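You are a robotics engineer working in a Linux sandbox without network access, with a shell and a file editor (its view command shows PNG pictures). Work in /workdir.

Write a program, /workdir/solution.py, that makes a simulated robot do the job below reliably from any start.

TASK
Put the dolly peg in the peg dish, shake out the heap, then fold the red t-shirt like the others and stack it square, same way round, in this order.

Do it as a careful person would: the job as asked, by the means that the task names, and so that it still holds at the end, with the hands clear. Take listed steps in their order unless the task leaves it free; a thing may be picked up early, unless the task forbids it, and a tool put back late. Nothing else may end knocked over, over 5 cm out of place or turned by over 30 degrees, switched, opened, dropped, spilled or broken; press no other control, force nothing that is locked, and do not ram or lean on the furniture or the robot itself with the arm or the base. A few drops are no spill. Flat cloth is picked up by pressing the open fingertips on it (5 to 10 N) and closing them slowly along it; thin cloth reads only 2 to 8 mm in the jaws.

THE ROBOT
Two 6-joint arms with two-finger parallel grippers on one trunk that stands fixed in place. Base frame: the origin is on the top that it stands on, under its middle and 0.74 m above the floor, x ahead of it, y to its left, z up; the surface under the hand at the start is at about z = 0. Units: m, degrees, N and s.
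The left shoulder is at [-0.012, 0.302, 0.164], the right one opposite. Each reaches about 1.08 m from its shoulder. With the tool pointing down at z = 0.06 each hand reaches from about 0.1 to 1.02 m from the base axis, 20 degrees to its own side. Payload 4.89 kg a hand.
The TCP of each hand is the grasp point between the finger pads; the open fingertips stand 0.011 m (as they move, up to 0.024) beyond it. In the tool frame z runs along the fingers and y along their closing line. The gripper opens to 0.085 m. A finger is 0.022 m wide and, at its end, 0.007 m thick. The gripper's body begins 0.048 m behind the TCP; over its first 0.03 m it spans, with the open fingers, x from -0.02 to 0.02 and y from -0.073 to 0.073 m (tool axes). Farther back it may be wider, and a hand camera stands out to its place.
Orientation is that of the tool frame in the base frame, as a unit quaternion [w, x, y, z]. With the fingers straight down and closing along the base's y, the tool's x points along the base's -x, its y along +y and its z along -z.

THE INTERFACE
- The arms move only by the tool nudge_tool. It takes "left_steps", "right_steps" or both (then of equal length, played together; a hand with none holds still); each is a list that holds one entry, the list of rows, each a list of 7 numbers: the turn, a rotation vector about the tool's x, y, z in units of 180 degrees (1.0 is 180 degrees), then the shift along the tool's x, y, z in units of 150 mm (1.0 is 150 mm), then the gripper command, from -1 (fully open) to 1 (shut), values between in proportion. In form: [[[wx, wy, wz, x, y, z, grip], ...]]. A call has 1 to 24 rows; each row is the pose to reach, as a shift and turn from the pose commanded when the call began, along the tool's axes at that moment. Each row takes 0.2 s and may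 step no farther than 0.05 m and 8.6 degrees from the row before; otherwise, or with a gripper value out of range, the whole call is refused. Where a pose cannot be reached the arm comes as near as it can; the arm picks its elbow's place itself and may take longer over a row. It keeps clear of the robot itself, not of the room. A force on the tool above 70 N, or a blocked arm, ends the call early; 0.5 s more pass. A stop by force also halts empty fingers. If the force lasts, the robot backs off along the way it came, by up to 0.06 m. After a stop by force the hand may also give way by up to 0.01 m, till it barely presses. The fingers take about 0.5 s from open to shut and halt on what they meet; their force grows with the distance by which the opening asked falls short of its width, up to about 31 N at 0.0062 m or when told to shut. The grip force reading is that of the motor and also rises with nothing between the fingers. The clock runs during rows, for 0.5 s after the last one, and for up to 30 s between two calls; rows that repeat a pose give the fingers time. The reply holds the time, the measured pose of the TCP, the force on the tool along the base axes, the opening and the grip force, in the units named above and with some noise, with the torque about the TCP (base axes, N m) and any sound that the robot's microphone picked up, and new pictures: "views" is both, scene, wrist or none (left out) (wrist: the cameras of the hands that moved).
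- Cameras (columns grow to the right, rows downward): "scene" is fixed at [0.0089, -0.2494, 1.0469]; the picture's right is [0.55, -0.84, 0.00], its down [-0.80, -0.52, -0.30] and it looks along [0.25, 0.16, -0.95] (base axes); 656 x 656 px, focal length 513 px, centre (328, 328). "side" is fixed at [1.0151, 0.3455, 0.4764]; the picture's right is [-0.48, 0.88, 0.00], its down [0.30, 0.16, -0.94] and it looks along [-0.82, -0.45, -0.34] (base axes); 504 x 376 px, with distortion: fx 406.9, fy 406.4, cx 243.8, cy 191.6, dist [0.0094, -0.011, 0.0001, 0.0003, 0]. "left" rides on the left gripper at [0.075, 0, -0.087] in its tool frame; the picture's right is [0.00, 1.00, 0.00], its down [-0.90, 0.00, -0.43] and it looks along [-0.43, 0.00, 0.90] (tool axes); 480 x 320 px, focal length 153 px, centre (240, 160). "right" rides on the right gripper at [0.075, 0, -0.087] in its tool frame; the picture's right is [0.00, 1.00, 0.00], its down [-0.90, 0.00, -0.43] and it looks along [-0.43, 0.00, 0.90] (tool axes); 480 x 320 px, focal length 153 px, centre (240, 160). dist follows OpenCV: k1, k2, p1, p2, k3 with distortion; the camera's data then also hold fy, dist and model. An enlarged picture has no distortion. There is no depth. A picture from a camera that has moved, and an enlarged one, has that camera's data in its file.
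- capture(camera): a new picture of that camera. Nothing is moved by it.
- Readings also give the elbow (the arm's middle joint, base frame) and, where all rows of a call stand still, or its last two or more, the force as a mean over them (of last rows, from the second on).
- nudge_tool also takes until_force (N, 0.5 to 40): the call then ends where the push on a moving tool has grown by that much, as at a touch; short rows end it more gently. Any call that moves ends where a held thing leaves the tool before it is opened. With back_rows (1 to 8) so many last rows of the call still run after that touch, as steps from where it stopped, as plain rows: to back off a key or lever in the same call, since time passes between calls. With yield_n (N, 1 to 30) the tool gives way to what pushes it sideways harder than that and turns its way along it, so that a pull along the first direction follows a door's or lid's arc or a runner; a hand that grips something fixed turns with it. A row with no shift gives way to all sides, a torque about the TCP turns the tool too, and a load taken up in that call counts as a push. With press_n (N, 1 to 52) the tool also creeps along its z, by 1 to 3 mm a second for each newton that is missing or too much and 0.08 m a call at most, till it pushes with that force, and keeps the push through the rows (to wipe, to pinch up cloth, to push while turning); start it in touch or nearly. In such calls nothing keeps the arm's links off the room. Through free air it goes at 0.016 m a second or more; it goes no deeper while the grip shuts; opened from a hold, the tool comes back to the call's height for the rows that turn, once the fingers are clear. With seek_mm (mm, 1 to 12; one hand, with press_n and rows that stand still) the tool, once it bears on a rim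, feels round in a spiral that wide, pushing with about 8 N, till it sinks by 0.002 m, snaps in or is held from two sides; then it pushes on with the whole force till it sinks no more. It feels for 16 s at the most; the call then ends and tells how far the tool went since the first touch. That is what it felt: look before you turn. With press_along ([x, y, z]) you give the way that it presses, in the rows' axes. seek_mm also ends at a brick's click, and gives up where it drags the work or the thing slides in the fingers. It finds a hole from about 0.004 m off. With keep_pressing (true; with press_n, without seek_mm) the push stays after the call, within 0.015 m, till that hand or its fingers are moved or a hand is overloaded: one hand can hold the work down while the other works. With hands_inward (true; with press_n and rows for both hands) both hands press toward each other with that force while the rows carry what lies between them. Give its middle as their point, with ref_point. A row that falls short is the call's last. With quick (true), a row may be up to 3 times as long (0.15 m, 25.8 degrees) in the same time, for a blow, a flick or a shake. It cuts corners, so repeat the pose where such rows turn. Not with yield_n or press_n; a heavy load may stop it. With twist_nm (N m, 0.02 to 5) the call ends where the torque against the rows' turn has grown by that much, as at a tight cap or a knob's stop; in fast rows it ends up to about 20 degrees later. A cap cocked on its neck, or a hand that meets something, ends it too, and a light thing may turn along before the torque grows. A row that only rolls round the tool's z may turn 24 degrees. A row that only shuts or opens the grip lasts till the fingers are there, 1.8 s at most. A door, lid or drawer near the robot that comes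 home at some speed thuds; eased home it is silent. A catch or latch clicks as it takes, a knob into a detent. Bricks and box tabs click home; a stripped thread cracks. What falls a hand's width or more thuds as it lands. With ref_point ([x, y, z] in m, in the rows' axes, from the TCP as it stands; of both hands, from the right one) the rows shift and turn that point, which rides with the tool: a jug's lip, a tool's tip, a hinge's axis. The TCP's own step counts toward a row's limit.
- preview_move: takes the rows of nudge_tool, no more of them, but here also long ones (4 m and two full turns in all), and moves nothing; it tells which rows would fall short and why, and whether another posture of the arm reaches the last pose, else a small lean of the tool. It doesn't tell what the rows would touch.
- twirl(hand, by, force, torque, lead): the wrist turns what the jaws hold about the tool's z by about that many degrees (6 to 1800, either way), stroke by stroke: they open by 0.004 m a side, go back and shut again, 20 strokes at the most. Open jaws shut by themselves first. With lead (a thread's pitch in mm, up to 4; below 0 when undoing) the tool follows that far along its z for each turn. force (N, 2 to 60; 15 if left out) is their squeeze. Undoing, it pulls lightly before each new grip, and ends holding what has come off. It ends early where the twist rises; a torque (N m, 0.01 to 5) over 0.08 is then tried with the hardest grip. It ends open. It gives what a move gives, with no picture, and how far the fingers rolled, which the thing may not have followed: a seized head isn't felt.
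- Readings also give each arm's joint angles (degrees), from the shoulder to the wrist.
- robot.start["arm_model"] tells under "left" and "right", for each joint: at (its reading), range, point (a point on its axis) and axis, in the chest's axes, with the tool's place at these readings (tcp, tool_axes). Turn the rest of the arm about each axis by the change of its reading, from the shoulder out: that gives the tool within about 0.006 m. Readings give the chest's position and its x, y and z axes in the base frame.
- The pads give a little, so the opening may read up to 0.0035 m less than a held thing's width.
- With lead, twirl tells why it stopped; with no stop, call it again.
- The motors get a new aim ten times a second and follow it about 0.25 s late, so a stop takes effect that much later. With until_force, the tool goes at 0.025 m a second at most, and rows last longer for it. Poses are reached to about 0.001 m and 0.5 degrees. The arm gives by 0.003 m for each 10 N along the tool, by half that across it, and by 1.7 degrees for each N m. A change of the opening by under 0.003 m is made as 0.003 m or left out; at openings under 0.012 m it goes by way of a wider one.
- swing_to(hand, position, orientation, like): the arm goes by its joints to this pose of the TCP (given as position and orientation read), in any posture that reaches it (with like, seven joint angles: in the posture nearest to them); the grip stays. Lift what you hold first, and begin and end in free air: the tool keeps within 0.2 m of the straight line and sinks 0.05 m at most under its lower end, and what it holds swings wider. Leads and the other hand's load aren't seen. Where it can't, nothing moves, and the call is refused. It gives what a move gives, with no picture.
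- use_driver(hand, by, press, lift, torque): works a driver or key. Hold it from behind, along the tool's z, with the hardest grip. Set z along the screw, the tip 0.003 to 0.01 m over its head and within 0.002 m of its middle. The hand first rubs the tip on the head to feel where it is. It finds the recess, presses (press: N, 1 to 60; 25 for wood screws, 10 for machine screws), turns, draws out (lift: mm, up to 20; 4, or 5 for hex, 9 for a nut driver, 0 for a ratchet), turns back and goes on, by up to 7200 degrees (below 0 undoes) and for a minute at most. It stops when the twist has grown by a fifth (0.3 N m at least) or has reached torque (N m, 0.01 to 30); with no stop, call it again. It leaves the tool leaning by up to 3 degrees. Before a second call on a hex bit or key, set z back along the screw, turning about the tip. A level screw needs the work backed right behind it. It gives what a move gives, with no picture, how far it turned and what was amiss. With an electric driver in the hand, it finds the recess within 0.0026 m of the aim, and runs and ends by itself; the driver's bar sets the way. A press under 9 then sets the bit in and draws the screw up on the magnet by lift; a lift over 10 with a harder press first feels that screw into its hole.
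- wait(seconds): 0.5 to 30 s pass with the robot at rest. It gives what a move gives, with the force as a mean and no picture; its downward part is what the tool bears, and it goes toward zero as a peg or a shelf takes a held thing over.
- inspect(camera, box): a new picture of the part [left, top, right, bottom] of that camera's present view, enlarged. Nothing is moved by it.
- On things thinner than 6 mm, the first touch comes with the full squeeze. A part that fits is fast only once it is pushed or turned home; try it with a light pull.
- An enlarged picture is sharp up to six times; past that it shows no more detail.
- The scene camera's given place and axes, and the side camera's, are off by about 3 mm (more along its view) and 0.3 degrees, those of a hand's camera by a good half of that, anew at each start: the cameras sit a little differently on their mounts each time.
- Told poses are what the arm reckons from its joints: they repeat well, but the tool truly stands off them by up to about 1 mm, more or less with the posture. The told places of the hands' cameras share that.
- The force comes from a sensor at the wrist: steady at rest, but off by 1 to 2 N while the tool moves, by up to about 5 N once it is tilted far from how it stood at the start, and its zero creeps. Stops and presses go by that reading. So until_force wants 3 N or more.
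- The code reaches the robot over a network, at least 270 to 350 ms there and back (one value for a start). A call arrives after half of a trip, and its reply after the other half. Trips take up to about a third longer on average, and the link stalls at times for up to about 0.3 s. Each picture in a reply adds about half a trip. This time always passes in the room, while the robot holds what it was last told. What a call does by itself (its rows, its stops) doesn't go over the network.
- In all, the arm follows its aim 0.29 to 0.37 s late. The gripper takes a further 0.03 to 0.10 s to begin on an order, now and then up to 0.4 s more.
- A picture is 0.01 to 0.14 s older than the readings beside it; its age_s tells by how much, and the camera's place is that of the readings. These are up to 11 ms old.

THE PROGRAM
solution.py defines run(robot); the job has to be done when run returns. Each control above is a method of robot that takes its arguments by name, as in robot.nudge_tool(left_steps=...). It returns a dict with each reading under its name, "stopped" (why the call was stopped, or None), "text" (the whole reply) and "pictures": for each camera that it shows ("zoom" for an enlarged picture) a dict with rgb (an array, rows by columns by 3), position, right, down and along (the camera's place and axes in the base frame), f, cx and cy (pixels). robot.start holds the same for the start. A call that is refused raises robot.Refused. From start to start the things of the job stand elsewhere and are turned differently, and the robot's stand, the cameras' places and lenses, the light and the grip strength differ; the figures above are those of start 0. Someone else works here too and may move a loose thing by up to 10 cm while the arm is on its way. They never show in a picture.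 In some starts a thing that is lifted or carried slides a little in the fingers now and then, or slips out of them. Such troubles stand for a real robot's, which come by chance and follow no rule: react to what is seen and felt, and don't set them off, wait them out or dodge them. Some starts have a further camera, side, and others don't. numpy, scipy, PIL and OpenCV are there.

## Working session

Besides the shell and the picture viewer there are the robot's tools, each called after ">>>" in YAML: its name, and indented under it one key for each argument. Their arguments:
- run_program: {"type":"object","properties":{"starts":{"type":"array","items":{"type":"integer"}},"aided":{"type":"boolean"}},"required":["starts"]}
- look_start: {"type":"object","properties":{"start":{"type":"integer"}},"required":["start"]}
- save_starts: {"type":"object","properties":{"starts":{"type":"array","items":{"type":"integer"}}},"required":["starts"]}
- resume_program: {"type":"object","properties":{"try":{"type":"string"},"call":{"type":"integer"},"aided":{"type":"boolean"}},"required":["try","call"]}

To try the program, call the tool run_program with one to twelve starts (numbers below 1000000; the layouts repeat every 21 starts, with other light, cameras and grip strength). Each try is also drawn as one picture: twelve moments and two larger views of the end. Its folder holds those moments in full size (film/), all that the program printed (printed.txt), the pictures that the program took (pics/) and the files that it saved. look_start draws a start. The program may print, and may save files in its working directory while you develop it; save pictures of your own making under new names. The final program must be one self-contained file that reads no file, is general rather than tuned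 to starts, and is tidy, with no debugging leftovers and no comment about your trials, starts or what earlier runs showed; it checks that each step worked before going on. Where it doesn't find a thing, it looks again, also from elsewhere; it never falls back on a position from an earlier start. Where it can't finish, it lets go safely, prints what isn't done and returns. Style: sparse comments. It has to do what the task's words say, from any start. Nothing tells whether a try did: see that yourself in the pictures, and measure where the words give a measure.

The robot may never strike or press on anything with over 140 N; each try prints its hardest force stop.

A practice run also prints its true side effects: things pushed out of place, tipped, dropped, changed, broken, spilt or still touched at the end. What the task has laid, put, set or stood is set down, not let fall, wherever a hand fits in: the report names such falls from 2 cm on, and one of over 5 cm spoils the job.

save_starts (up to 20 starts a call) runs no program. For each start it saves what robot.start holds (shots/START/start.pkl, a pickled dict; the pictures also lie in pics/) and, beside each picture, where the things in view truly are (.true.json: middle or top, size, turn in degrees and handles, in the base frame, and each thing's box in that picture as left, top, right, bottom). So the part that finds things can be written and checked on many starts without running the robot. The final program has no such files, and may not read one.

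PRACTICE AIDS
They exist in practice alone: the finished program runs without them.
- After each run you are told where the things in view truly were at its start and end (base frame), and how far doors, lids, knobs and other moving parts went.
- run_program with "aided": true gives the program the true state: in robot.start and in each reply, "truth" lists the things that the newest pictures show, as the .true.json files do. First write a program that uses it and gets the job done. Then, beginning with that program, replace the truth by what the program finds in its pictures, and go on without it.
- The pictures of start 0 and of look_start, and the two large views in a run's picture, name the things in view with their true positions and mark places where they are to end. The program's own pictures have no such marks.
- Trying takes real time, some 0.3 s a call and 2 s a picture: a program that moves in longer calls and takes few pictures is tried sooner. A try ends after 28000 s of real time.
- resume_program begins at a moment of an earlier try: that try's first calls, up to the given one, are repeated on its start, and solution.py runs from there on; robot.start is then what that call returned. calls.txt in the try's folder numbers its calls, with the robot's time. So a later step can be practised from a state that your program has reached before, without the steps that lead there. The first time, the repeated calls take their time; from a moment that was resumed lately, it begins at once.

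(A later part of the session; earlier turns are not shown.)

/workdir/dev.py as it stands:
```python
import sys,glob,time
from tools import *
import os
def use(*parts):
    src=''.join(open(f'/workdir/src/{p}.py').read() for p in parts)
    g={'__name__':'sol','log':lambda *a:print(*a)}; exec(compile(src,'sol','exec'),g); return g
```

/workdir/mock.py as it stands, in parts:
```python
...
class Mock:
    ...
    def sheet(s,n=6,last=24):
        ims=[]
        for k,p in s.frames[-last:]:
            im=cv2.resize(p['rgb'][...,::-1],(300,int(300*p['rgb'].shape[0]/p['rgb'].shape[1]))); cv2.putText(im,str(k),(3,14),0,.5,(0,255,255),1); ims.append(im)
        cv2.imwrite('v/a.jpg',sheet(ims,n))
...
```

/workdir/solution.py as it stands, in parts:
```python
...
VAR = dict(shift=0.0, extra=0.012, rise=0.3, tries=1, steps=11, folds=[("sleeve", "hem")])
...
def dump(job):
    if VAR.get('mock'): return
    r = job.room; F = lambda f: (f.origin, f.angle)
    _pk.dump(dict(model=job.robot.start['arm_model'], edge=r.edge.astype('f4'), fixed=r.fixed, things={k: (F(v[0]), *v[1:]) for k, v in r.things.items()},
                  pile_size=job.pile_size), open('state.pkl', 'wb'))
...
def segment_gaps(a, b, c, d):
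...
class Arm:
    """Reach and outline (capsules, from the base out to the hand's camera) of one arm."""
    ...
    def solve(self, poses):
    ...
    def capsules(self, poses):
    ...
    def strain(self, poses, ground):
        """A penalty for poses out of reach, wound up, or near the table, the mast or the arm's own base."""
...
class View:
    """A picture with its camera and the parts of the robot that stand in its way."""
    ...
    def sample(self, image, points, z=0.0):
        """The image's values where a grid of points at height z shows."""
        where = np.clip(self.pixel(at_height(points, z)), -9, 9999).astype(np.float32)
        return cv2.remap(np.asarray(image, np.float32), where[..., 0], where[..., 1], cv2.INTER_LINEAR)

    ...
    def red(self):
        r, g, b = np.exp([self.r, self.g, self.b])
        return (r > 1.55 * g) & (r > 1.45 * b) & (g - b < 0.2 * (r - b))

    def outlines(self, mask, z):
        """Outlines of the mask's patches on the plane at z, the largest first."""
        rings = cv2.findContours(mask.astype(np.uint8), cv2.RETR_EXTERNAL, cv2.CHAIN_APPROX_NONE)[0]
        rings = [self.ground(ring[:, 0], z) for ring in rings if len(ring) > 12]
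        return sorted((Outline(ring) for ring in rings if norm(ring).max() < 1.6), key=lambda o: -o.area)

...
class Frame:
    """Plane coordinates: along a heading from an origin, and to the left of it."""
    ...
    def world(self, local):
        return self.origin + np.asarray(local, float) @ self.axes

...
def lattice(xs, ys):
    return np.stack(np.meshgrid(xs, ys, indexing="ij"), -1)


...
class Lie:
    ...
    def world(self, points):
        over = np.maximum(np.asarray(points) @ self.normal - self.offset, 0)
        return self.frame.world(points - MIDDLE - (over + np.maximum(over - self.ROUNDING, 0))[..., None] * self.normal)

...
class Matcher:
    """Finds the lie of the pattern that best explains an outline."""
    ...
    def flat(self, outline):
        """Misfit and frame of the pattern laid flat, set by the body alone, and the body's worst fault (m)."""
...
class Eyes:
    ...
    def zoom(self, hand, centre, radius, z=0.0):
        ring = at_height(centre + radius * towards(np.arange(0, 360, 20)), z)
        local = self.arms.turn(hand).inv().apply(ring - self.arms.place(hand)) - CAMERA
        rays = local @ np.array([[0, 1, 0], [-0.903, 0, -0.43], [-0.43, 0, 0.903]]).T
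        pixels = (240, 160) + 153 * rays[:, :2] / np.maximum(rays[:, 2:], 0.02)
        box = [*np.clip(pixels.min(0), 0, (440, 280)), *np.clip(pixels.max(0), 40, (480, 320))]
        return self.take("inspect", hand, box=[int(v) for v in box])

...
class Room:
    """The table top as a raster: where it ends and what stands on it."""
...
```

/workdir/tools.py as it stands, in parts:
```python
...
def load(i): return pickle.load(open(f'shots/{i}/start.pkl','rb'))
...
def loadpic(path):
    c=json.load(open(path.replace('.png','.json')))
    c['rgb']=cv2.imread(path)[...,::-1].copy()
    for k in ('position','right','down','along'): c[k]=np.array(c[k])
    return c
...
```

```bash
cd /workdir && cat mock.py m.py; grep -h "STOP" runs/01[3457]*/log.txt | grep "body" | cut -c1-520
```

```text
from dev import *
from scipy.spatial.transform import Rotation as R
from scipy.spatial import Delaunay
import scipy.sparse as sp
from scipy.sparse.csgraph import shortest_path
G=use('a_head','b_arms','c_view','d_shirt'); norm,unit,towards,across,at_height,Frame,View=[G[k] for k in 'norm unit towards across at_height Frame View'.split()]
class Refused(Exception): pass
class Cloth:
    def __init__(s,rng):
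        P=G['PATTERN']; o=G['Outline'](P); B=[]
        for a,b in zip(P,np.roll(P,-1,0)):
            n=max(1,int(round(norm(b-a)/.022))); B+=[a+(b-a)*k/n for k in range(n)]
        I=[(x,y+.011*(i%2)) for i,x in enumerate(np.arange(0,.44,.019)) for y in np.arange(-.242,.24,.022)]
        U=np.array(B+[p for p in I if o.depth(p)>.011]); T=Delaunay(U).simplices
        T=T[[o.depth(U[t].mean(0))>.001 for t in T]]
        E=np.unique(np.sort(np.vstack([T[:,[0,1]],T[:,[1,2]],T[:,[0,2]]]),1),axis=0)
        s.U,s.T,s.E=U,T,E; s.L=norm(U[E[:,0]]-U[E[:,1]]); n=len(U)
        s.D=sp.csr_matrix((np.r_[np.ones(len(E)),-np.ones(len(E))],(np.r_[np.arange(len(E)),np.arange(len(E))],E.T.ravel())),(len(E),n))
        s.Dt=(sp.diags(1.5/np.asarray(abs(s.D).sum(0)).ravel())@s.D.T).tocsr()
        d=norm(U[:,None]-U); s.geo=shortest_path(np.where(d<.06,d,0))
        s.X=at_height(U,0); s.V=0*s.X; s.rng=rng; s.held={}; s.still=0
    def step(s,grips,floor,n=8,dt=.025):
        if not s.held and s.still>3: return
        s.still=0 if s.held else s.still+1
        for k in range(n):
            X0=s.X; X=X0+(s.V*.7+[0,0,-4*dt])*dt+s.rng.normal(0,1e-4,X0.shape)*[.2,.2,1]
            fl=floor(X0[:,:2]); pins=[]
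            for h,(ids,off) in s.held.items():
                a,b=grips[h]; pins.append((ids,a+(b-a)*(k+1)/n+off))
            for it in range(14):
                d=s.D@X; l=np.sqrt((d*d).sum(1))+1e-9
                X=X-s.Dt@(d*(1-s.L/l)[:,None])*.9
                if it%5==0:
                    for ids,p in pins:
                        r=X-p[0]; l=norm(r)+1e-9; X=p[0]+r*np.minimum(1,s.geo[ids[0]]*1.01/l)[:,None]
                for ids,p in pins: X[ids]=p
                pen=np.maximum(fl-X[:,2],0); X[:,2]+=pen
                m=X[:,:2]-X0[:,:2]; X[:,:2]-=m*np.minimum(1,.8*pen/(norm(m)+1e-9))[:,None]
            s.V=(X-X0)/dt; s.X=X
class Mock:
    Refused=Refused
    def __init__(s,i,lay,flat=None,seed=0,verbose=True):
        st=load(i); s.rng=np.random.default_rng(seed+i); s.lay=lay; s.t=0; s.n=0; s.warn=[]; s.verbose=verbose; s.cloth_t=0
        s.p={h:np.array(st[h+'_position'],float) for h in ('left','right')}
        s.R={h:R.from_quat(np.roll(st[h+'_orientation'],-1)) for h in s.p}; s.o={h:.085 for h in s.p}
        s.scene=st['pictures']['scene']; s.c=Cloth(s.rng); s.pegheld=None; s.frames=[]; s.st=st
        s.start=st; s.A=G['Arms'](s); c=s.c
        if flat: c.X=at_height(Frame(flat[:2],flat[2]).world((c.U-G['MIDDLE'])*(1,flat[3])),0)
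        else:
            c.X=at_height(Frame(lay['heap'],s.rng.uniform(0,360)).world(c.U-G['MIDDLE']),0); k=s.rng.integers(len(c.U)); c.held={'left':([k],np.zeros((1,3)))}
            way=np.vstack([np.linspace(c.X[k],[*lay['heap'],.55],14),np.linspace([*lay['heap'],.55],[*lay['heap'],.02],24)+s.rng.normal(0,.015,(24,3))])
            for a,b in zip(way,way[1:]): c.step({'left':(a,b)},lambda p:0*p[:,0])
            c.held={}; c.X=at_height(lay['heap']+(c.U-G['MIDDLE'])*.38@Frame((0,0),s.rng.uniform(0,360)).axes,0); c.V*=0; c.still=10
        s.start={**st,**s.reply(),'pictures':{k:s.render(k) for k in ('scene','left','right')}}
    def w(s,t):
        s.warn.append((s.n,t))
        if s.verbose: print('   MOCK',s.n,t)
    def floor(s,p):
        l=np.abs(Frame(s.lay['pile'][:2],s.lay['pile'][2]).local(p)); return .05*((l[:,0]<.115)&(l[:,1]<.095))
    def reply(s,stopped=None,text=''):
        s.n+=1; r=dict(time_s=round(s.t,1),stopped=stopped,text=text,pictures={})
        for h in s.p:
            o=s.o[h] if s.o[h]>.016 else .016 if s.pegheld and s.pegheld[0]==h else max(s.o[h],.003*(h in s.c.held))
            r.update({h+'_position':s.p[h].round(4).tolist(),h+'_orientation':np.roll(s.R[h].as_quat(),1).tolist(),h+'_opening':o,h+'_wrist_force':[0,0,0],h+'_grasp_force':0})
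        return r
    def poses(s):
        s.A.now.update(s.reply()); s.n-=1
        for h in s.p: s.A.sent[h][6]=s.o[h]; s.A.reread(h)
        return s.A.sent
    def nudge_tool(s,left_steps=None,right_steps=None,quick=False,press_n=None,until_force=None,views=None,**kw):
        rows={h:np.array(v[0]) for h,v in (('left',left_steps),('right',right_steps)) if v}
        n=len(next(iter(rows.values()))); assert 1<=n<=24 and all(len(r)==n for r in rows.values())
        goal={h:(s.p[h]+s.R[h].apply(r[:,3:6]*.15),s.R[h]*R.from_rotvec(r[:,:3]*np.pi),(1-r[:,6])/2*.085) for h,r in rows.items()}
        for h,r in rows.items():
            k=3 if quick else 1; q=R.from_rotvec(np.vstack([[0,0,0],r[:,:3]])*np.pi)
            if norm(np.diff(np.vstack([[0,0,0],r[:,3:6]]),axis=0)).max()*.15>.05*k or np.degrees((q[:-1].inv()*q[1:]).magnitude()).max()>8.6*k or abs(r[:,6]).max()>1: raise Refused('row')
        stopped=None; c=s.c; sink=dict.fromkeys(rows,0)
        for k in range(n):
            tip=lambda h:s.p[h]+s.R[h].apply([0,0,.02]); old={h:tip(h) for h in s.p}
            for h,(P,Q,O) in goal.items():
                s.R[h]=Q[k]; s.p[h]=P[k].copy(); was=s.o[h]; s.o[h]=O[k]
                ground=s.floor(P[k][None,:2])[0]; low=P[k][2]+Q[k].apply([0,0,0.023])[2]-abs(Q[k].apply([0,1,0])[2])*O[k]/2-ground
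                if press_n and low<.08: s.p[h]+=Q[k].apply([0,0,1])*(low-.002)/-Q[k].apply([0,0,1])[2]
                elif low<-.002 and not until_force: s.w('%s tips %.3f under'%(h,low))
                elif low<.002 and until_force and P[k][2]<old[h][2]+.02: s.p[h][2]-=low; stopped='the force on the tool changed by as much as was asked'
                if O[k]<.012<=was:
                    l=s.R[h].inv().apply(c.X-tip(h)); ids=np.nonzero((abs(l[:,0])<.014)&(abs(l[:,1])<.0175)&(l[:,2]<.012))[0]
                    if len(ids): ids=ids[np.argsort(norm(l[ids]))]; c.held[h]=(ids,(c.X[ids]-tip(h))*.3); old[h]=tip(h); s.X0=c.X.copy(); s.top=0; s.p0=tip(h)
                    elif norm(tip(h)[:2]-s.lay['peg'][:2])<.03 and s.p[h][2]<.04: s.pegheld=(h,s.lay['peg'][2]-s.poses()[h][3])
                if O[k]>.012 and h in c.held: s.ideal({g:tip(g) for g in c.held}); c.held={}
                if O[k]>.018 and s.pegheld and s.pegheld[0]==h: s.pegheld=None
            if s.pegheld: h=s.pegheld[0]; s.lay['peg']=[*tip(h)[:2],s.poses()[h][3]+s.pegheld[1]]
            c.step({h:(old[h],tip(h)) for h in s.p},s.floor); s.t+=.2; s.cloth_t+=.2*(c.still<4)
            s.top=max(getattr(s,'top',0),*[s.p[g][2] for g in c.held],0)
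            ps=s.poses(); gap=s.A.clearance({})[0]
            if gap<0: s.w('gap %.3f'%gap)
            for h in rows:
                if s.A.arm[h].slack(ps[h])[0]<-.02: s.w(h+' reach %s'%ps[h].round(2).tolist())
                if abs(ps[h][3]-s.A.arm[h].solve(ps[h])['swing'][0])>170: s.w(h+' twist')
            if len(c.held)==2:
                over=norm(tip('left')-tip('right'))-c.geo[np.ix_(c.held['left'][0],c.held['right'][0])].min()
                if until_force and over>0: stopped='the force on the tool changed by as much as was asked'
                if over>.05: s.w('overstretched %.3f'%over)
            if stopped: break
        if not c.held and c.still==9:
            off=[p for p in c.X if G['Outline'](s.lay['table']).depth(p[:2])<-.04] ; c.still=10
            if off: s.w('over edge %d'%len(off))
        s.t+=.8
        return s.reply(stopped)
    def ideal(s,tips):
        c=s.c; T=[t[:2] for t in tips.values()]; ids=[c.held[g][0][0] for g in tips]
        if len(T)==1 and s.top<.2:
            n=unit(T[0]-s.p0[:2]); m=(T[0]+s.p0[:2])/2; X=s.X0[:,:2]; d=np.minimum((X-m)@n,0); X=X-2*d[:,None]*n
        elif s.top<.2:
            n=unit(T[-1]-s.p0[:2]); m=(T[-1]+s.p0[:2])/2; X=s.X0[:,:2]; d=np.minimum((X-m)@n,0); X=X-2*d[:,None]*n
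        elif len(T)==1:
            a=unit(c.X[:,:2].mean(0)-T[0]); r=c.U-c.U[ids[0]]; far=unit(r[norm(r).argmax()]); X=T[0]+norm(r)[:,None]*a*.98+(r@across(far))[:,None]*across(a)*.4
        else:
            if s.floor(np.array(T)).any():
                F=Frame(s.lay['pile'][:2],s.lay['pile'][2]); u=c.U.copy(); u[:,1]=np.clip(u[:,1],-.094,.094)*np.sign((c.U[ids[0],1]-c.U[ids[1],1])*(F.local(T[0])-F.local(T[1]))[1]); u[:,0]=abs(u[:,0]-.21)-.112
                c.X=at_height(F.world(u),.05+.02*(c.U[:,0]>.21)); c.V*=0; c.still=9; return
            e=unit(T[0]-T[1]); m=(T[0]+T[1])/2; n=across(e); n*=np.sign((c.X[:,:2].mean(0)-m)@n); A,B=c.U[ids]; r=c.U-(A+B)/2; ee=unit(A-B); d=r@across(ee); d*=np.sign(d.mean())
            if d.min()<-.075: d=abs(d)
            X=m+(r@ee)[:,None]*e+d[:,None]*n
        c.X=at_height(X,s.floor(X)); c.V*=0; c.still=9
    def wait(s,seconds): s.t+=seconds; return s.reply()
    def cam(s,name):
        if name in('scene','side'): return {k:s.scene[k] for k in s.scene if k!='rgb'},(656,656)
        q=s.R[name]
        return dict(position=s.p[name]+q.apply([.075,0,-.087]),right=q.apply([0,1,0]),down=q.apply(unit([-.9,0,-.43])),along=q.apply(unit([-.43,0,.9])),f=153,cx=240,cy=160),(480,320)
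    def render(s,name,box=None):
        c,(W,H)=s.cam(name)
        if box is not None:
            assert all(isinstance(b,int) for b in box) and 0<=box[0]<box[2]<=W and 0<=box[1]<box[3]<=H,box
            k=min(W/(box[2]-box[0]),H/(box[3]-box[1])); c.update(f=c['f']*k,cx=W/2+(c['cx']-(box[0]+box[2])/2)*k,cy=H/2+(c['cy']-(box[1]+box[3])/2)*k)
        im=np.full((H,W,3),(150,135,120),np.uint8); c['rgb']=im; v=View(c); L=s.lay
        def px(P): return np.int32(np.clip(v.pixel(P),-2e4,2e4)*16)
        def poly(P,col,z=None):
            P=P if z is None else at_height(P,z); d=(P-v.position)@v.axes[2]
            if d.max()<.03: return
            if d.min()<.03:
                Q=[]
                for a,b,u,w in zip(P,np.roll(P,-1,0),d-.03,np.roll(d,-1)-.03):
                    if u>0: Q.append(a)
                    if u*w<0: Q.append(a+(b-a)*u/(u-w))
                P=np.array(Q)
            cv2.fillPoly(im,[px(P)],col,shift=4)
        rect=lambda q,a,b:Frame(q[:2],q[2]).world(np.array([[1,1],[1,-1],[-1,-1],[-1,1]])*(a/2,b/2))
        poly(L['table'],(95,125,150),0); poly(rect(L['pile'],.246,.216),(150,100,60),.008); poly(rect(L['pile'],.229,.189),(20,50,80),.028); poly(rect(L['pile'],.229,.189),(160,130,35),.045)
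        arc=lambda a,b:np.c_[-a*np.cos(np.linspace(-1.4,1.4,16)),b*np.sin(np.linspace(-1.4,1.4,16))]
        poly(Frame(L['pile'][:2],L['pile'][2]).world(np.vstack([arc(.066,.06),arc(.062,.056)[::-1]])+[.111,0]),(130,105,28),.048)
        if 'board' in L: poly(rect(L['board'],.251,.072),(75,100,80),.008)
        poly(rect(L['dish'],.125,.066),(200,200,195),.03); poly(rect(L['dish'],.115,.056),(160,160,155),.03); poly(rect(L['peg'],.097,.016),(190,165,120),.016+(s.p[s.pegheld[0]][2]-.016 if s.pegheld else 0))
        X=s.c.X
        for t in s.c.T: poly(X[t],(150,55,48))
        k=np.argmin(norm(s.c.U[s.c.T].mean(1)-[.37,0])); t=s.c.T[k]; a,b=s.c.U[t[1:]]-s.c.U[t[0]]
        if np.cross(X[t[1]]-X[t[0]],X[t[2]]-X[t[0]])@(v.position-X[t[0]])*(a[0]*b[1]-a[1]*b[0])>0:
            from scipy.interpolate import LinearNDInterpolator as LI
            poly(np.nan_to_num(LI(s.c.U,X)(np.vstack([arc(.066,.06)[1:-1],arc(.062,.056)[-2:0:-1]])+[.424,0])),(120,43,38))
        ps=s.poses()
        for h in s.p:
            A,B,_=s.A.arm[h].capsules(ps[h])
            for j,(a,b,r) in enumerate(zip(A[0],B[0],G['Arm'].RADII)):
                if h==name and j>6: continue
                for p in np.linspace(a,b,14):
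                    d=(p-v.position)@v.axes[2]
                    if d>.08: cv2.circle(im,tuple(int(t) for t in px(p)),int(16*v.f*r*.9/d),(110,150,180) if j<4 else (50,50,50),-1,shift=4)
        if name in s.p: poly(s.p[name]+s.R[name].apply([[0,.02+s.o[name]/2,.015],[0,-.02-s.o[name]/2,.015],[.02,-.08,-.07],[.02,.08,-.07]]),(15,15,15))
        c['rgb']=np.clip(im+s.rng.normal(0,2,im.shape),0,255).astype(np.uint8); s.t+=.4
        return c
    def capture(s,camera): return {**s.reply(),'pictures':{camera:s.render(camera)}}
    def inspect(s,camera,box):
        p=s.render(camera,box); s.frames.append((s.n,p)); return {**s.reply(),'pictures':{'zoom':p}}
    def sheet(s,n=6,last=24):
        ims=[]
        for k,p in s.frames[-last:]:
            im=cv2.resize(p['rgb'][...,::-1],(300,int(300*p['rgb'].shape[0]/p['rgb'].shape[1]))); cv2.putText(im,str(k),(3,14),0,.5,(0,255,255),1); ims.append(im)
        cv2.imwrite('v/a.jpg',sheet(ims,n))
def layout(i):
    L=json.load(open('lay2.json'))[str(i%21)]; L['table']=np.array(L['table']); L['pile'][2]+=90; L.pop('board',None); return L
from mock import *
import solution, traceback
solution.VAR['print']=len(sys.argv)<3 or sys.argv[2]=='v'
solution.VAR['mock']=1
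if not solution.VAR['print']: solution.log=lambda *a:solution._LOG.append(' '.join(map(str,a)))
for i in map(int,sys.argv[1].split(',')):
    solution._LOG.clear()
    m=Mock(i,layout(i),verbose=solution.VAR['print']); t=time.time()
    try: solution.run(m)
    except Exception: traceback.print_exc()
    L=solution._LOG
    print('==',i,'cpu %.0f sim %.0f'%(time.time()-t,m.t),' '.join(l.split()[0] for l in L if not l.startswith((' ','see'))),[l for l in L if l.startswith("hande")],m.warn[:2],sorted(set(w[1][:9] for w in m.warn)),len(m.warn),flush=True)
    open('v/mock%d.txt'%i,'w').write('\n'.join(L))
m.sheet(6,36)
   STOP None ["right hand out of reach, approached as far as the arm can: row 8 (row 8: the arm would meet the robot's body; short by 0.026 m and 4.0 degrees)"] {'left': ([0.26, -0.22, 0.15, -31.69, -17.31, -28.06, 0.0], [0.26, -0.23, 0.14, -31.76, -17.5, -28.39, 0.0]), 'right': ([0.19, -0.32, 0.15, -31.69, -26.27, 10.62, 0.0], [0.21, -0.33, 0.16, -31.73, -22.8, 13.69, 0.0])} gap 0.054
```

```bash
cd /workdir && cat dev.py; python3 - <<'EOF'
from dev import *
import solution as S
st=load(10)
A=S.Arm(st,'right')
for p in ([0.21, -0.33, 0.16, -31.73, -22.8, 13.69, 0.0],[0.19, -0.32, 0.15, -31.69, -26.27, 10.62, 0.0]):
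    p=np.array(p); s=A.solve(p); print({k:v.round(3) for k,v in s.items() if k!='axes'})
    a,b,r=A.capsules(p)
    G=S.segment_gaps(a[0][:,None],b[0][:,None],a[0][None],b[0][None])-r[:,None]-r
    print(G[4:,:4].round(3)); print(A.strain(p,lambda x:0*x[...,0]))
print(st['arm_model']['right'])
EOF
grep -n "preview" src/*.py | head
```

```text
import sys,glob,time
from tools import *
import os
def use(*parts):
    src=''.join(open(f'/workdir/src/{p}.py').read() for p in parts)
    g={'__name__':'sol','log':lambda *a:print(*a)}; exec(compile(src,'sol','exec'),g); return g
{'wrist': array([[ 0.312, -0.391,  0.398]]), 'swing': array([-25.363]), 'ahead': array([[ 0.904, -0.428,  0.   ]]), 'inward': array([[ 0.428,  0.904, -0.   ]]), 'link': array([[ 0.809, -0.383, -0.446]]), 'knuckle': array([[ 0.174, -0.474,  0.443]]), 'span': array([0.306]), 'radial': array([0.126])}
[[ 0.175  0.188  0.042 -0.106]
 [ 0.189  0.202  0.177  0.288]
 [ 0.217  0.202  0.164  0.26 ]
 [ 0.123  0.091  0.101  0.368]
 [ 0.079  0.06   0.073  0.389]
 [ 0.092  0.033  0.043  0.411]
 [ 0.121  0.076  0.076  0.314]]
[7.67879847]
{'wrist': array([[ 0.307, -0.367,  0.384]]), 'swing': array([-19.974]), 'ahead': array([[ 0.94 , -0.342,  0.   ]]), 'inward': array([[ 0.342,  0.94 , -0.   ]]), 'link': array([[ 0.827, -0.301, -0.474]]), 'knuckle': array([[ 0.179, -0.463,  0.432]]), 'span': array([0.296]), 'radial': array([0.126])}
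[[ 0.167  0.18   0.042 -0.106]
 [ 0.179  0.192  0.17   0.288]
 [ 0.208  0.192  0.157  0.26 ]
 [ 0.112  0.08   0.09   0.368]
 [ 0.066  0.048  0.062  0.384]
 [ 0.081  0.024  0.034  0.411]
 [ 0.115  0.065  0.067  0.316]]
[9.66328534]
{'at': [29.59, 8.21, 0.0, 77.98, 86.16, 89.99, 29.6], 'range': [[-170.0, 170.0], [-95.0, 112.0], [0.0, 0.0], [2.0, 164.0], [-66.0, 273.0], [-170.0, 170.0], [-175.0, 175.0]], 'point': [[0.06, -0.42, 0.0], [-0.0081, -0.3, 0.0], [-0.0081, -0.3, 0.0], [0.1093, -0.3839, 0.4207], [0.4494, -0.1908, 0.4467], [0.3867, -0.0804, 0.4467], [0.4736, -0.031, 0.3467]], 'axis': [[0.0, 0.0, 1.0], [-0.4938, 0.8696, 0.0], [0.0, 0.0, 0.0], [-0.4938, 0.8696, 0.0], [0.4938, -0.8696, 0.0], [-0.8696, -0.4938, 0.0006], [-0.0006, -0.0001, -1.0]], 'slides': [False, False, False, False, False, False, False], 'tcp': [0.4735, -0.031, 0.2046], 'tool_axes': [[-1.0, 0.0003, 0.0006], [0.0003, 1.0, -0.0001], [-0.0006, -0.0001, -1.0]]}
src/e4.py:10:            r = robot.preview_move(left_steps=a.rows('left', [(np.array([0.45, 0.15 + gap / 2, 0.2]), pointing_down(yl), grip_for(0.04))]), right_steps=a.rows('right', [(np.array([0.45, 0.15 - gap / 2, 0.2]), pointing_down(yr), grip_for(0.04))]))
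```

```bash
cd /workdir && cat > t14.py <<'EOF'
# rectified pictures of all nearly flat shirts: t14.py runs...
from dev import *
import solution as S, pickle
S.VAR['print']=1
M=S.Matcher(); out=[]
for r in sys.argv[1:]:
    for f in sorted(glob.glob(f'runs/{r}_start*/pics/*zoom.png')):
        v=S.View(loadpic(f)); os_=v.outlines(v.red(),0.005)
        if not os_ or not 0.118<os_[0].area<0.16: continue
        o=os_[0]; mis,sh,fault=M.flat(o)
        if mis>0.16: continue
        g=sh.world(S.lattice(np.arange(0.46,0.18,-0.0013),np.arange(0.27,-0.27,-0.0013)))
        im=np.uint8(np.clip(v.sample(v.rgb[...,::-1],g,0.005)*1.4,0,255))
        P=np.int32((np.array([0.46,0.27])-S.PATTERN)/0.0013)[:,::-1]; cv2.polylines(im,[np.ascontiguousarray(P)],True,(0,255,255),1)
        cv2.putText(im,f.split('/')[1].replace('start','')+':'+os.path.basename(f)[:3]+' %.2f %.3f'%(mis,fault),(120,205),0,.4,(255,255,255),1)
        out.append((f,sh.origin,sh.angle,im))
pickle.dump(out,open('v/flat.pkl','wb')); print(len(out))
cv2.imwrite('v/a.jpg',sheet([o[3] for o in out[:24]],4),[1,88])
EOF
python3 t14.py 015
```

```text
25
```

View /workdir/v/a.jpg

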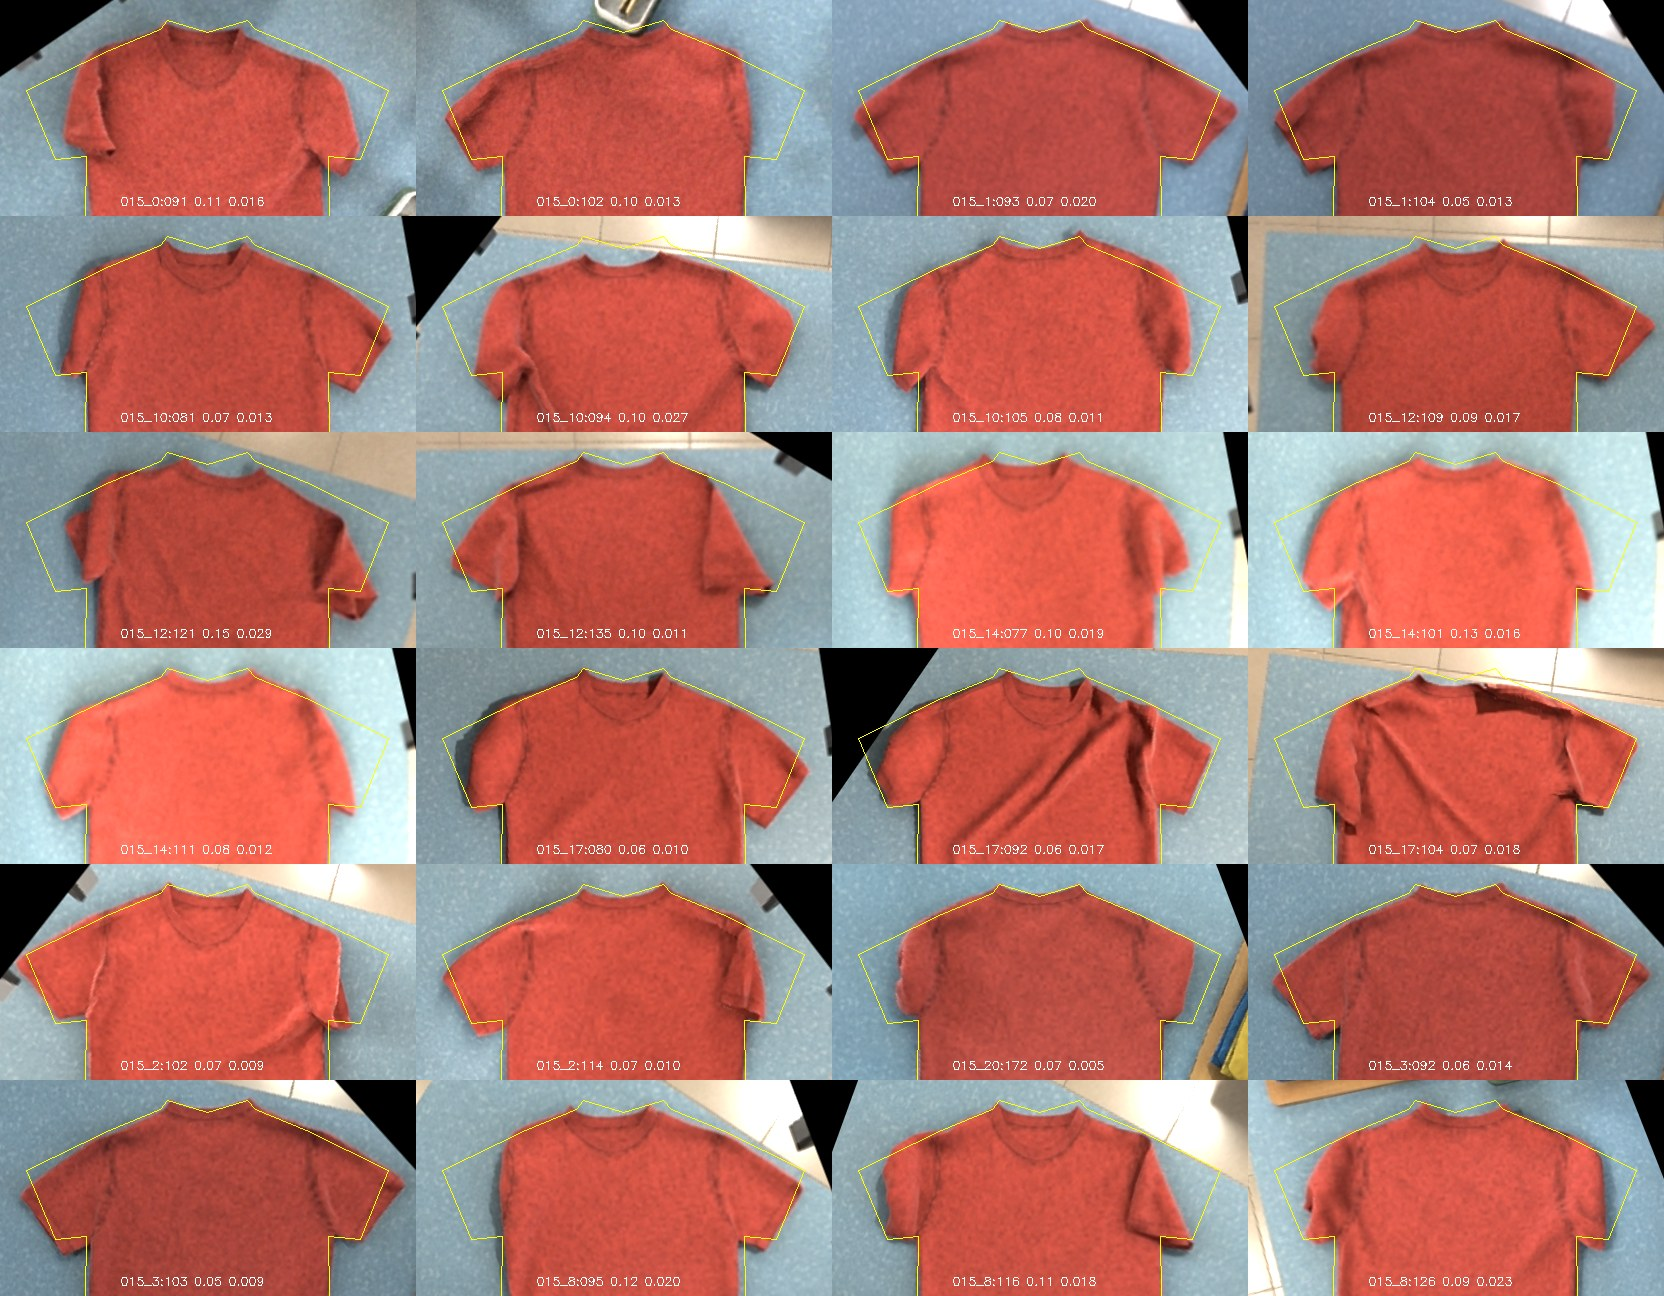

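```bash
cd /workdir && for s in 1 3 2 8 10 12 14 17 20; do echo "== $s"; grep -E "^(see|trail|ends|shoulder|hem|facing|lay|fold )|pinched|flat" runs/015_start$s/log.txt | awk '/^fold /{exit} {print}' | tail -n +2 | grep -B5 -E "flat 0\.(0|1[0-5])" | grep -vE "^--|^lay" | cut -c1-190; done | grep -E "==|^hem|^shoulder|^facing|pinched|flat 0\.[01]" | cut -c1-175
```

```text
== 1
shoulder [11, 47, 18, 49]
   pinched {'left': ([0.549, 0.162, 0.002], [-134.0, 0.0, 0.0], 0.0021, 8.4), 'right': ([0.327, 0.05, 0.002], [-5.0, 0.0, 0.0], 0.0029, 7.1)}
   fit 0.06 flat 0.07 fault 0.020 [  0.45   0.15  18.23 247.83   0.18]
facing -1 [(27, 1), (114, -1), (177, 1), (165, -1)] 26
   pinched {'left': ([0.564, 0.32, 0.002], [-52.0, 0.0, 0.0], 0.0023, 7.3), 'right': ([0.647, 0.083, 0.002], [85.0, 0.0, 0.0], 0.0029, 7.7)}
   fit 0.05 flat 0.05 fault 0.013 [  0.45   0.16  21.71 255.92   0.17]
== 3
shoulder [2, 20, 11, 37]
   pinched {'left': ([0.611, 0.121, 0.002], [-123.0, 0.0, 0.0], 0.0024, 6.5), 'right': ([0.409, -0.027, 0.002], [11.0, 0.0, 0.0], 0.0024, 6.8)}
   fit 0.05 flat 0.06 fault 0.014 [  0.51   0.12  12.67 205.61   0.24]
facing -1 [(18, 1), (89, -1), (143, 1), (131, -1)] 17
   pinched {'left': ([0.635, 0.281, 0.002], [-55.0, 0.0, 0.0], 0.0024, 6.6), 'right': ([0.698, 0.038, 0.002], [82.0, 0.0, 0.0], 0.0024, 7.3)}
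   fit 0.04 flat 0.05 fault 0.009 [ 0.52  0.13 13.07  0.8   1.01]
== 2
shoulder [31, 57, -3, 16]
   pinched {'left': ([0.682, 0.328, 0.002], [-6.0, 0.0, 0.0], 0.005, 7.0), 'right': ([0.442, 0.249, 0.002], [38.0, 0.0, 0.0], 0.0023, 8.0)}
   fit 0.05 flat 0.07 fault 0.009 [  0.6    0.21 330.23 268.93   0.18]
facing 1 [(35, -1), (71, 1), (72, -1), (161, 1)] 12
   pinched {'left': ([0.803, 0.231, 0.001], [82.0, 0.0, 0.0], 0.004, 8.0), 'right': ([0.669, 0.022, 0.002], [38.0, 0.0, 0.0], 0.0036, 8.1)}
   fit 0.04 flat 0.07 fault 0.010 [  0.54   0.2   69.88 264.91   0.16]
== 8
shoulder [40, 84, 244, 276]
   pinched {'left': ([0.471, 0.413, 0.002], [-57.0, 0.0, 0.0], 0.0029, 5.8), 'right': ([0.473, 0.168, 0.002], [70.0, 0.0, 0.0], 0.0029, 6.4)}
   fit 0.04 flat 0.12 fault 0.020 [ 0.37  0.21 31.72 95.44  0.14]
   fit 0.09 flat 0.17 fault 0.046 [  0.35   0.16 251.12 257.29   0.15]
shoulder [83, 162, 45, 83]
   pinched {'left': ([0.18, 0.046, 0.002], [-48.0, 0.0, 0.0], 0.0031, 6.5), 'right': ([0.421, -0.03, 0.002], [-1.0, 0.0, 0.0], 0.0029, 6.9)}
   fit 0.07 flat 0.11 fault 0.018 [  0.39   0.21  27.19 289.33   0.18]
facing 1 [(116, -1), (195, 1), (168, -1), (182, 1)] 55
   pinched {'left': ([0.468, 0.396, 0.002], [-47.0, 0.0, 0.0], 0.0031, 6.1), 'right': ([0.586, 0.175, 0.002], [93.0, 0.0, 0.0], 0.0029, 7.0)}
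   fit 0.06 flat 0.09 fault 0.023 [  0.36   0.16 252.76 262.47   0.15]
facing -1 [(84, 1), (119, -1), (198, 1), (171, -1)] 55
   pinched {'left': ([0.454, -0.033, 0.003], [-177.0, 0.0, 0.0], 0.0029, 5.6), 'right': ([0.211, 0.025, 0.002], [-34.0, 0.0, 0.0], 0.0044, 7.2)}
   fit 0.05 flat 0.07 fault 0.013 [  0.37   0.15  14.14 261.4    0.16]
== 10
shoulder [-3, 18, 59, 65]
   pinched {'left': ([0.519, 0.409, 0.001], [-39.0, 0.0, 0.0], 0.0032, 8.1), 'right': ([0.618, 0.18, 0.002], [91.0, 0.0, 0.0], 0.0024, 6.0)}
   fit 0.05 flat 0.07 fault 0.013 [ 0.5   0.19 49.03 81.17  0.19]
facing 1 [(40, -1), (66, 1), (60, -1), (30, 1)] 11
   pinched {'left': ([0.697, 0.232, 0.0], [-60.0, 0.0, 0.0], 0.0027, 8.0), 'right': ([0.511, 0.406, 0.008], [-19.0, 37.0, -4.0], 0.0024, 7.5)}
   fit 0.08 flat 0.10 fault 0.027 [  0.54   0.13 322.06  80.63   0.19]
facing -1 [(11, 1), (129, -1), (160, 1), (166, -1)] 11
   pinched {'left': ([0.744, 0.121, -0.0], [-107.0, 0.0, 0.0], 0.0027, 7.3), 'right': ([0.592, -0.074, 0.002], [34.0, 0.0, 0.0], 0.0036, 7.0)}
   fit 0.05 flat 0.08 fault 0.011 [ 0.49  0.19 45.51 81.69  0.19]
== 12
shoulder [0, 17, 1, 37]
   pinched {'left': ([0.564, 0.171, 0.001], [40.0, 0.0, 0.0], 0.0048, 5.3), 'right': ([0.333, 0.082, 0.002], [-1.0, 0.0, 0.0], 0.0036, 5.2)}
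   fit 0.08 flat 0.09 fault 0.017 [  0.54   0.13 315.89  78.15   0.21]
facing 1 [(27, -1), (72, 1), (61, -1), (110, 1)] 15
   pinched {'left': ([0.74, 0.126, 0.002], [71.0, 0.0, 0.0], 0.0044, 6.7), 'right': ([0.588, -0.066, 0.002], [26.0, 0.0, 0.0], 0.0036, 6.5)}
   fit 0.10 flat 0.15 fault 0.029 [ 0.53  0.2  56.89 99.48  0.15]
facing -1 [(28, 1), (38, -1), (83, 1), (71, -1)] 15
   pinched {'left': ([0.506, 0.411, 0.001], [6.0, 0.0, 0.0], 0.0041, 7.4), 'right': ([0.71, 0.281, 0.004], [118.0, 10.0, 11.0], 0.002, 7.2)}
   fit 0.06 flat 0.10 fault 0.011 [  0.53   0.13 313.71 299.94   0.18]
== 14
shoulder [-4, 16, 51, 59]
   pinched {'left': ([0.497, 0.373, 0.003], [-33.0, 0.0, 0.0], 0.0032, 5.9), 'right': ([0.612, 0.151, 0.002], [95.0, 0.0, 0.0], 0.0032, 6.5)}
   fit 0.06 flat 0.10 fault 0.019 [ 0.49  0.16 51.23 97.5   0.14]
   fit 0.08 flat 0.17 fault 0.029 [  0.53   0.1  321.6  264.39   0.14]
shoulder [-5, 16, 83, 112]
   pinched {'left': ([0.737, 0.097, 0.003], [-108.0, 0.0, 0.0], 0.0044, 6.9), 'right': ([0.588, -0.095, 0.003], [-6.0, 0.0, 0.0], 0.004, 7.3)}
   fit 0.06 flat 0.13 fault 0.016 [  0.51   0.16  45.38 269.01   0.14]
facing -1 [(13, 1), (26, -1), (73, 1), (61, -1)] 10
   pinched {'left': ([0.52, 0.368, 0.003], [-17.0, 0.0, 0.0], 0.0032, 6.1), 'right': ([0.704, 0.202, 0.002], [92.0, 1.0, 1.0], 0.004, 7.1)}
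   fit 0.05 flat 0.08 fault 0.012 [  0.5    0.17  44.41 291.29   0.19]
== 17
shoulder [-3, 18, 65, 70]
   pinched {'left': ([0.524, 0.411, 0.002], [-41.0, 0.0, 0.0], 0.0043, 7.5), 'right': ([0.617, 0.178, 0.003], [91.0, 0.0, 0.0], 0.0041, 6.9)}
   fit 0.05 flat 0.06 fault 0.010 [ 0.5   0.19 50.27 81.68  0.21]
facing 1 [(44, -1), (68, 1), (61, -1), (27, 1)] 11
   pinched {'left': ([0.695, 0.234, 0.002], [-61.0, 0.0, 0.0], 0.0036, 6.5), 'right': ([0.507, 0.399, 0.004], [-19.0, 12.0, 20.0], 0.0052, 7.4)}
   fit 0.05 flat 0.06 fault 0.017 [ 0.51  0.2  48.35 82.75  0.21]
facing 1 [(45, -1), (69, 1), (62, -1), (28, 1)] 11
   pinched {'left': ([0.708, 0.232, 0.002], [-55.0, 0.0, 0.0], 0.0043, 8.4), 'right': ([0.519, 0.404, 0.01], [-24.0, 37.0, -3.0], 0.0024, 7.5)}
   fit 0.04 flat 0.07 fault 0.018 [  0.55   0.12 322.85  77.93   0.19]
== 20
hem [66, 53, 596, 564]
   pinched {'left': ([0.463, 0.6, 0.002], [76.0, 0.0, 0.0], 0.0041, 7.2), 'right': ([0.396, 0.335, 0.003], [76.0, 0.0, 0.0], 0.0044, 6.0)}
   fit 0.04 flat 0.07 fault 0.005 [  0.59   0.42 339.69  87.04   0.18]
```

```bash
cd /workdir && grep -c "^hem" runs/01[345]*/log.txt | grep -v ":0"; grep -A6 "^hem" runs/01[345]*/log.txt | grep -E "see|fit" | cut -c1-150
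```

```text
runs/014_start0/log.txt:5
runs/014_start1/log.txt:4
runs/014_start10/log.txt:1
runs/014_start12/log.txt:2
runs/014_start14/log.txt:5
runs/014_start17/log.txt:2
runs/014_start20/log.txt:4
runs/014_start6/log.txt:1
runs/014_start8/log.txt:2
runs/015_start20/log.txt:1
runs/014_start0/log.txt-see 304 [  0.46   -0.185 122.894   0.439   0.429] 0.137 [(0.94, 0.028)]
runs/014_start0/log.txt-   fit 0.04 flat 0.06 fault 0.013 [ 0.45 -0.16 30.76 98.15  0.17]
runs/014_start0/log.txt-see 413 [  0.452  -0.151 118.866   0.437   0.429] 0.137 [(0.94, 0.024)]
runs/014_start0/log.txt-   fit 0.03 flat 0.06 fault 0.011 [  0.47  -0.16  27.99 261.25   0.17]
runs/014_start0/log.txt-see 519 [ 0.451 -0.148 22.899  0.449  0.371] 0.134 [(0.92, 0.024)]
runs/014_start0/log.txt-   fit 0.05 flat 0.08 fault 0.009 [ 0.47 -0.15 31.35 83.18  0.18]
runs/014_start0/log.txt-see 632 [ 0.461 -0.173 26.579  0.432  0.389] 0.132 [(0.91, 0.025)]
runs/014_start0/log.txt-   fit 0.06 flat 0.09 fault 0.016 [ 0.47 -0.16 28.16 92.02  0.15]
runs/014_start0/log.txt-see 745 [  0.445  -0.142 117.055   0.44    0.435] 0.139 [(0.96, 0.023)]
runs/014_start0/log.txt-   fit 0.04 flat 0.06 fault 0.015 [  0.46  -0.16  29.96 260.23   0.17]
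runs/014_start1/log.txt-see 354 [  0.403   0.224 154.118   0.44    0.439] 0.141 [(0.95, 0.03)]
runs/014_start1/log.txt-   fit 0.04 flat 0.06 fault 0.010 [  0.42   0.2  242.68  98.3    0.17]
runs/014_start1/log.txt-see 475 [  0.39    0.255 138.946   0.441   0.439] 0.139 [(0.94, 0.032)]
runs/014_start1/log.txt-   fit 0.04 flat 0.06 fault 0.010 [  0.4    0.24 227.35 100.27   0.17]
runs/014_start1/log.txt-see 589 [  0.402   0.25  137.479   0.489   0.441] 0.148 [(1.0, 0.024)]
runs/014_start1/log.txt-   fit 0.04 flat 0.04 fault 0.010 [  0.4    0.24 227.28   0.71   1.  ]
runs/014_start1/log.txt-see 710 [ 0.419  0.221 47.534  0.438  0.431] 0.141 [(0.95, 0.024)]
runs/014_start1/log.txt-   fit 0.04 flat 0.06 fault 0.010 [  0.39   0.23 229.54 262.5    0.17]
runs/014_start10/log.txt-see 269 [  0.495   0.164 119.387   0.442   0.436] 0.14 [(0.94, 0.028)]
runs/014_start10/log.txt-   fit 0.03 flat 0.05 fault 0.009 [  0.49   0.14 209.79 100.15   0.17]
runs/014_start12/log.txt-see 266 [  0.513   0.179 123.094   0.432   0.432] 0.137 [(0.93, 0.028)]
runs/014_start12/log.txt-   fit 0.04 flat 0.05 fault 0.024 [  0.5    0.19 211.33 258.62   0.17]
runs/014_start12/log.txt-see 387 [ 0.525  0.171 32.643  0.433  0.424] 0.135 [(0.92, 0.024)]
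runs/014_start12/log.txt-   fit 0.04 flat 0.08 fault 0.017 [  0.5    0.19 213.11 263.33   0.16]
runs/014_start14/log.txt-see 288 [ 0.517  0.175 31.998  0.436  0.405] 0.136 [(0.91, 0.031)]
runs/014_start14/log.txt-   fit 0.06 flat 0.07 fault 0.008 [  0.5    0.18 212.26 273.51   0.19]
runs/014_start14/log.txt-see 387 [  0.504   0.169 129.384   0.431   0.431] 0.138 [(0.93, 0.024)]
runs/014_start14/log.txt-   fit 0.04 flat 0.06 fault 0.006 [  0.51   0.15 219.25  91.89   0.18]
runs/014_start14/log.txt-see 490 [ 0.514  0.16  39.427  0.43   0.399] 0.135 [(0.91, 0.025)]
runs/014_start14/log.txt-   fit 0.05 flat 0.07 fault 0.008 [  0.51   0.15 219.5   91.32   0.18]
runs/014_start14/log.txt-see 594 [  0.493   0.201 122.835   0.451   0.436] 0.14 [(0.95, 0.026)]
runs/014_start14/log.txt-   fit 0.05 flat 0.06 fault 0.019 [  0.49   0.18 211.35  99.6    0.18]
runs/014_start14/log.txt-see 700 [ 0.51   0.183 35.617  0.437  0.388] 0.134 [(0.9, 0.028)]
runs/014_start14/log.txt-   fit 0.06 flat 0.08 fault 0.017 [  0.5    0.18 214.8  263.93   0.16]
runs/014_start17/log.txt-see 232 [ 0.514  0.159 25.195  0.431  0.41 ] 0.132 [(0.89, 0.027)]
runs/014_start17/log.txt-   fit 0.06 flat 0.09 fault 0.012 [  0.5    0.16 203.69 301.65   0.2 ]
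runs/014_start17/log.txt-see 400 [  0.497   0.151 119.938   0.457   0.436] 0.141 [(0.95, 0.028)]
runs/014_start17/log.txt-   fit 0.03 flat 0.03 fault 0.008 [  0.49   0.14 210.17  73.76   0.23]
runs/014_start20/log.txt-see 313 [  0.569   0.407 157.986   0.43    0.399] 0.132 [(0.9, 0.027)]
runs/014_start20/log.txt-   fit 0.05 flat 0.09 fault 0.009 [  0.59   0.42 340.61  92.19   0.15]
runs/014_start20/log.txt-see 425 [ 0.243 -0.034 53.721  0.426  0.358] 0.129 [(0.86, 0.038)]
runs/014_start20/log.txt-   fit 0.08 flat 0.12 fault 0.015 [ 0.24 -0.02 56.09 91.85  0.15]
runs/014_start20/log.txt-see 572 [  0.595   0.418 150.066   0.417   0.382] 0.127 [(0.88, 0.028)]
runs/014_start20/log.txt-   fit 0.09 flat 0.12 fault 0.024 [  0.6    0.42 326.88 267.83   0.17]
runs/014_start20/log.txt-see 699 [ 0.715  0.394 63.772  0.405  0.152] 0.044 [(0.32, 0.076)]
runs/014_start6/log.txt-see 271 [ 0.499  0.234 77.124  0.44   0.409] 0.137 [(0.92, 0.041)]
runs/014_start6/log.txt-   fit 0.04 flat 0.06 fault 0.008 [  0.51   0.22 256.09  95.88   0.17]
runs/014_start8/log.txt-see 246 [  0.327   0.236 142.12    0.443   0.43 ] 0.133 [(0.91, 0.026)]
runs/014_start8/log.txt-   fit 0.06 flat 0.07 fault 0.021 [  0.33   0.21 230.64  11.18   0.18]
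runs/014_start8/log.txt-see 297 [ 0.352  0.241 52.783  0.434  0.399] 0.134 [(0.91, 0.03)]
runs/014_start8/log.txt-   fit 0.05 flat 0.07 fault 0.011 [  0.35   0.23 232.28  93.27   0.17]
runs/015_start20/log.txt-see 404 [  0.578   0.413 157.315   0.435   0.382] 0.135 [(0.91, 0.036)]
runs/015_start20/log.txt-   fit 0.04 flat 0.07 fault 0.005 [  0.59   0.42 339.69  87.04   0.18]
```

```bash
cd /workdir && cat > t15.py <<'EOF'
from dev import *
import solution as S, pickle
ims=[]
for s in sys.argv[2].split(','):
    d=pickle.load(open(f'runs/{sys.argv[1]}_start{s}/state.pkl','rb'))
    im=np.full(d['edge'].shape+(3,),40,np.uint8); im[d['edge']>0]=(150,125,95); im[d['fixed']]=(60,90,60)
    px=lambda p:np.int32((np.asarray(p)-S.Room.CORNER)/S.Room.CELL)[...,::-1]
    for k,((o,a),size,h) in d['things'].items():
        F=S.Frame(o,a); cv2.polylines(im,[np.ascontiguousarray(px(F.world(np.array([[1,1],[1,-1],[-1,-1],[-1,1]])*np.array(size)/2)))],True,(0,200,255),1); cv2.line(im,px(o).tolist(),px(F.world((.1,0))).tolist(),(0,0,255),1)
    L=json.load(open('lay2.json'))[str(int(s)%21)]; cv2.polylines(im,[np.ascontiguousarray(px(L['table']))],True,(255,255,255),1)
    for b in ((0.06,.42),(0.06,-.42)):
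        for r in (0.9,1.0): cv2.circle(im,px(b).tolist(),int(r/0.005),(100,100,255),1)
    im=np.ascontiguousarray(im[::-1,::-1]); cv2.putText(im,s,(3,14),0,.5,(0,255,255),1); ims.append(im)
cv2.imwrite('v/a.jpg',sheet(ims,3),[1,90])
EOF
python3 t15.py 015 0,5,20,10,2,3,8,6,17
```

```text
(no output)
```

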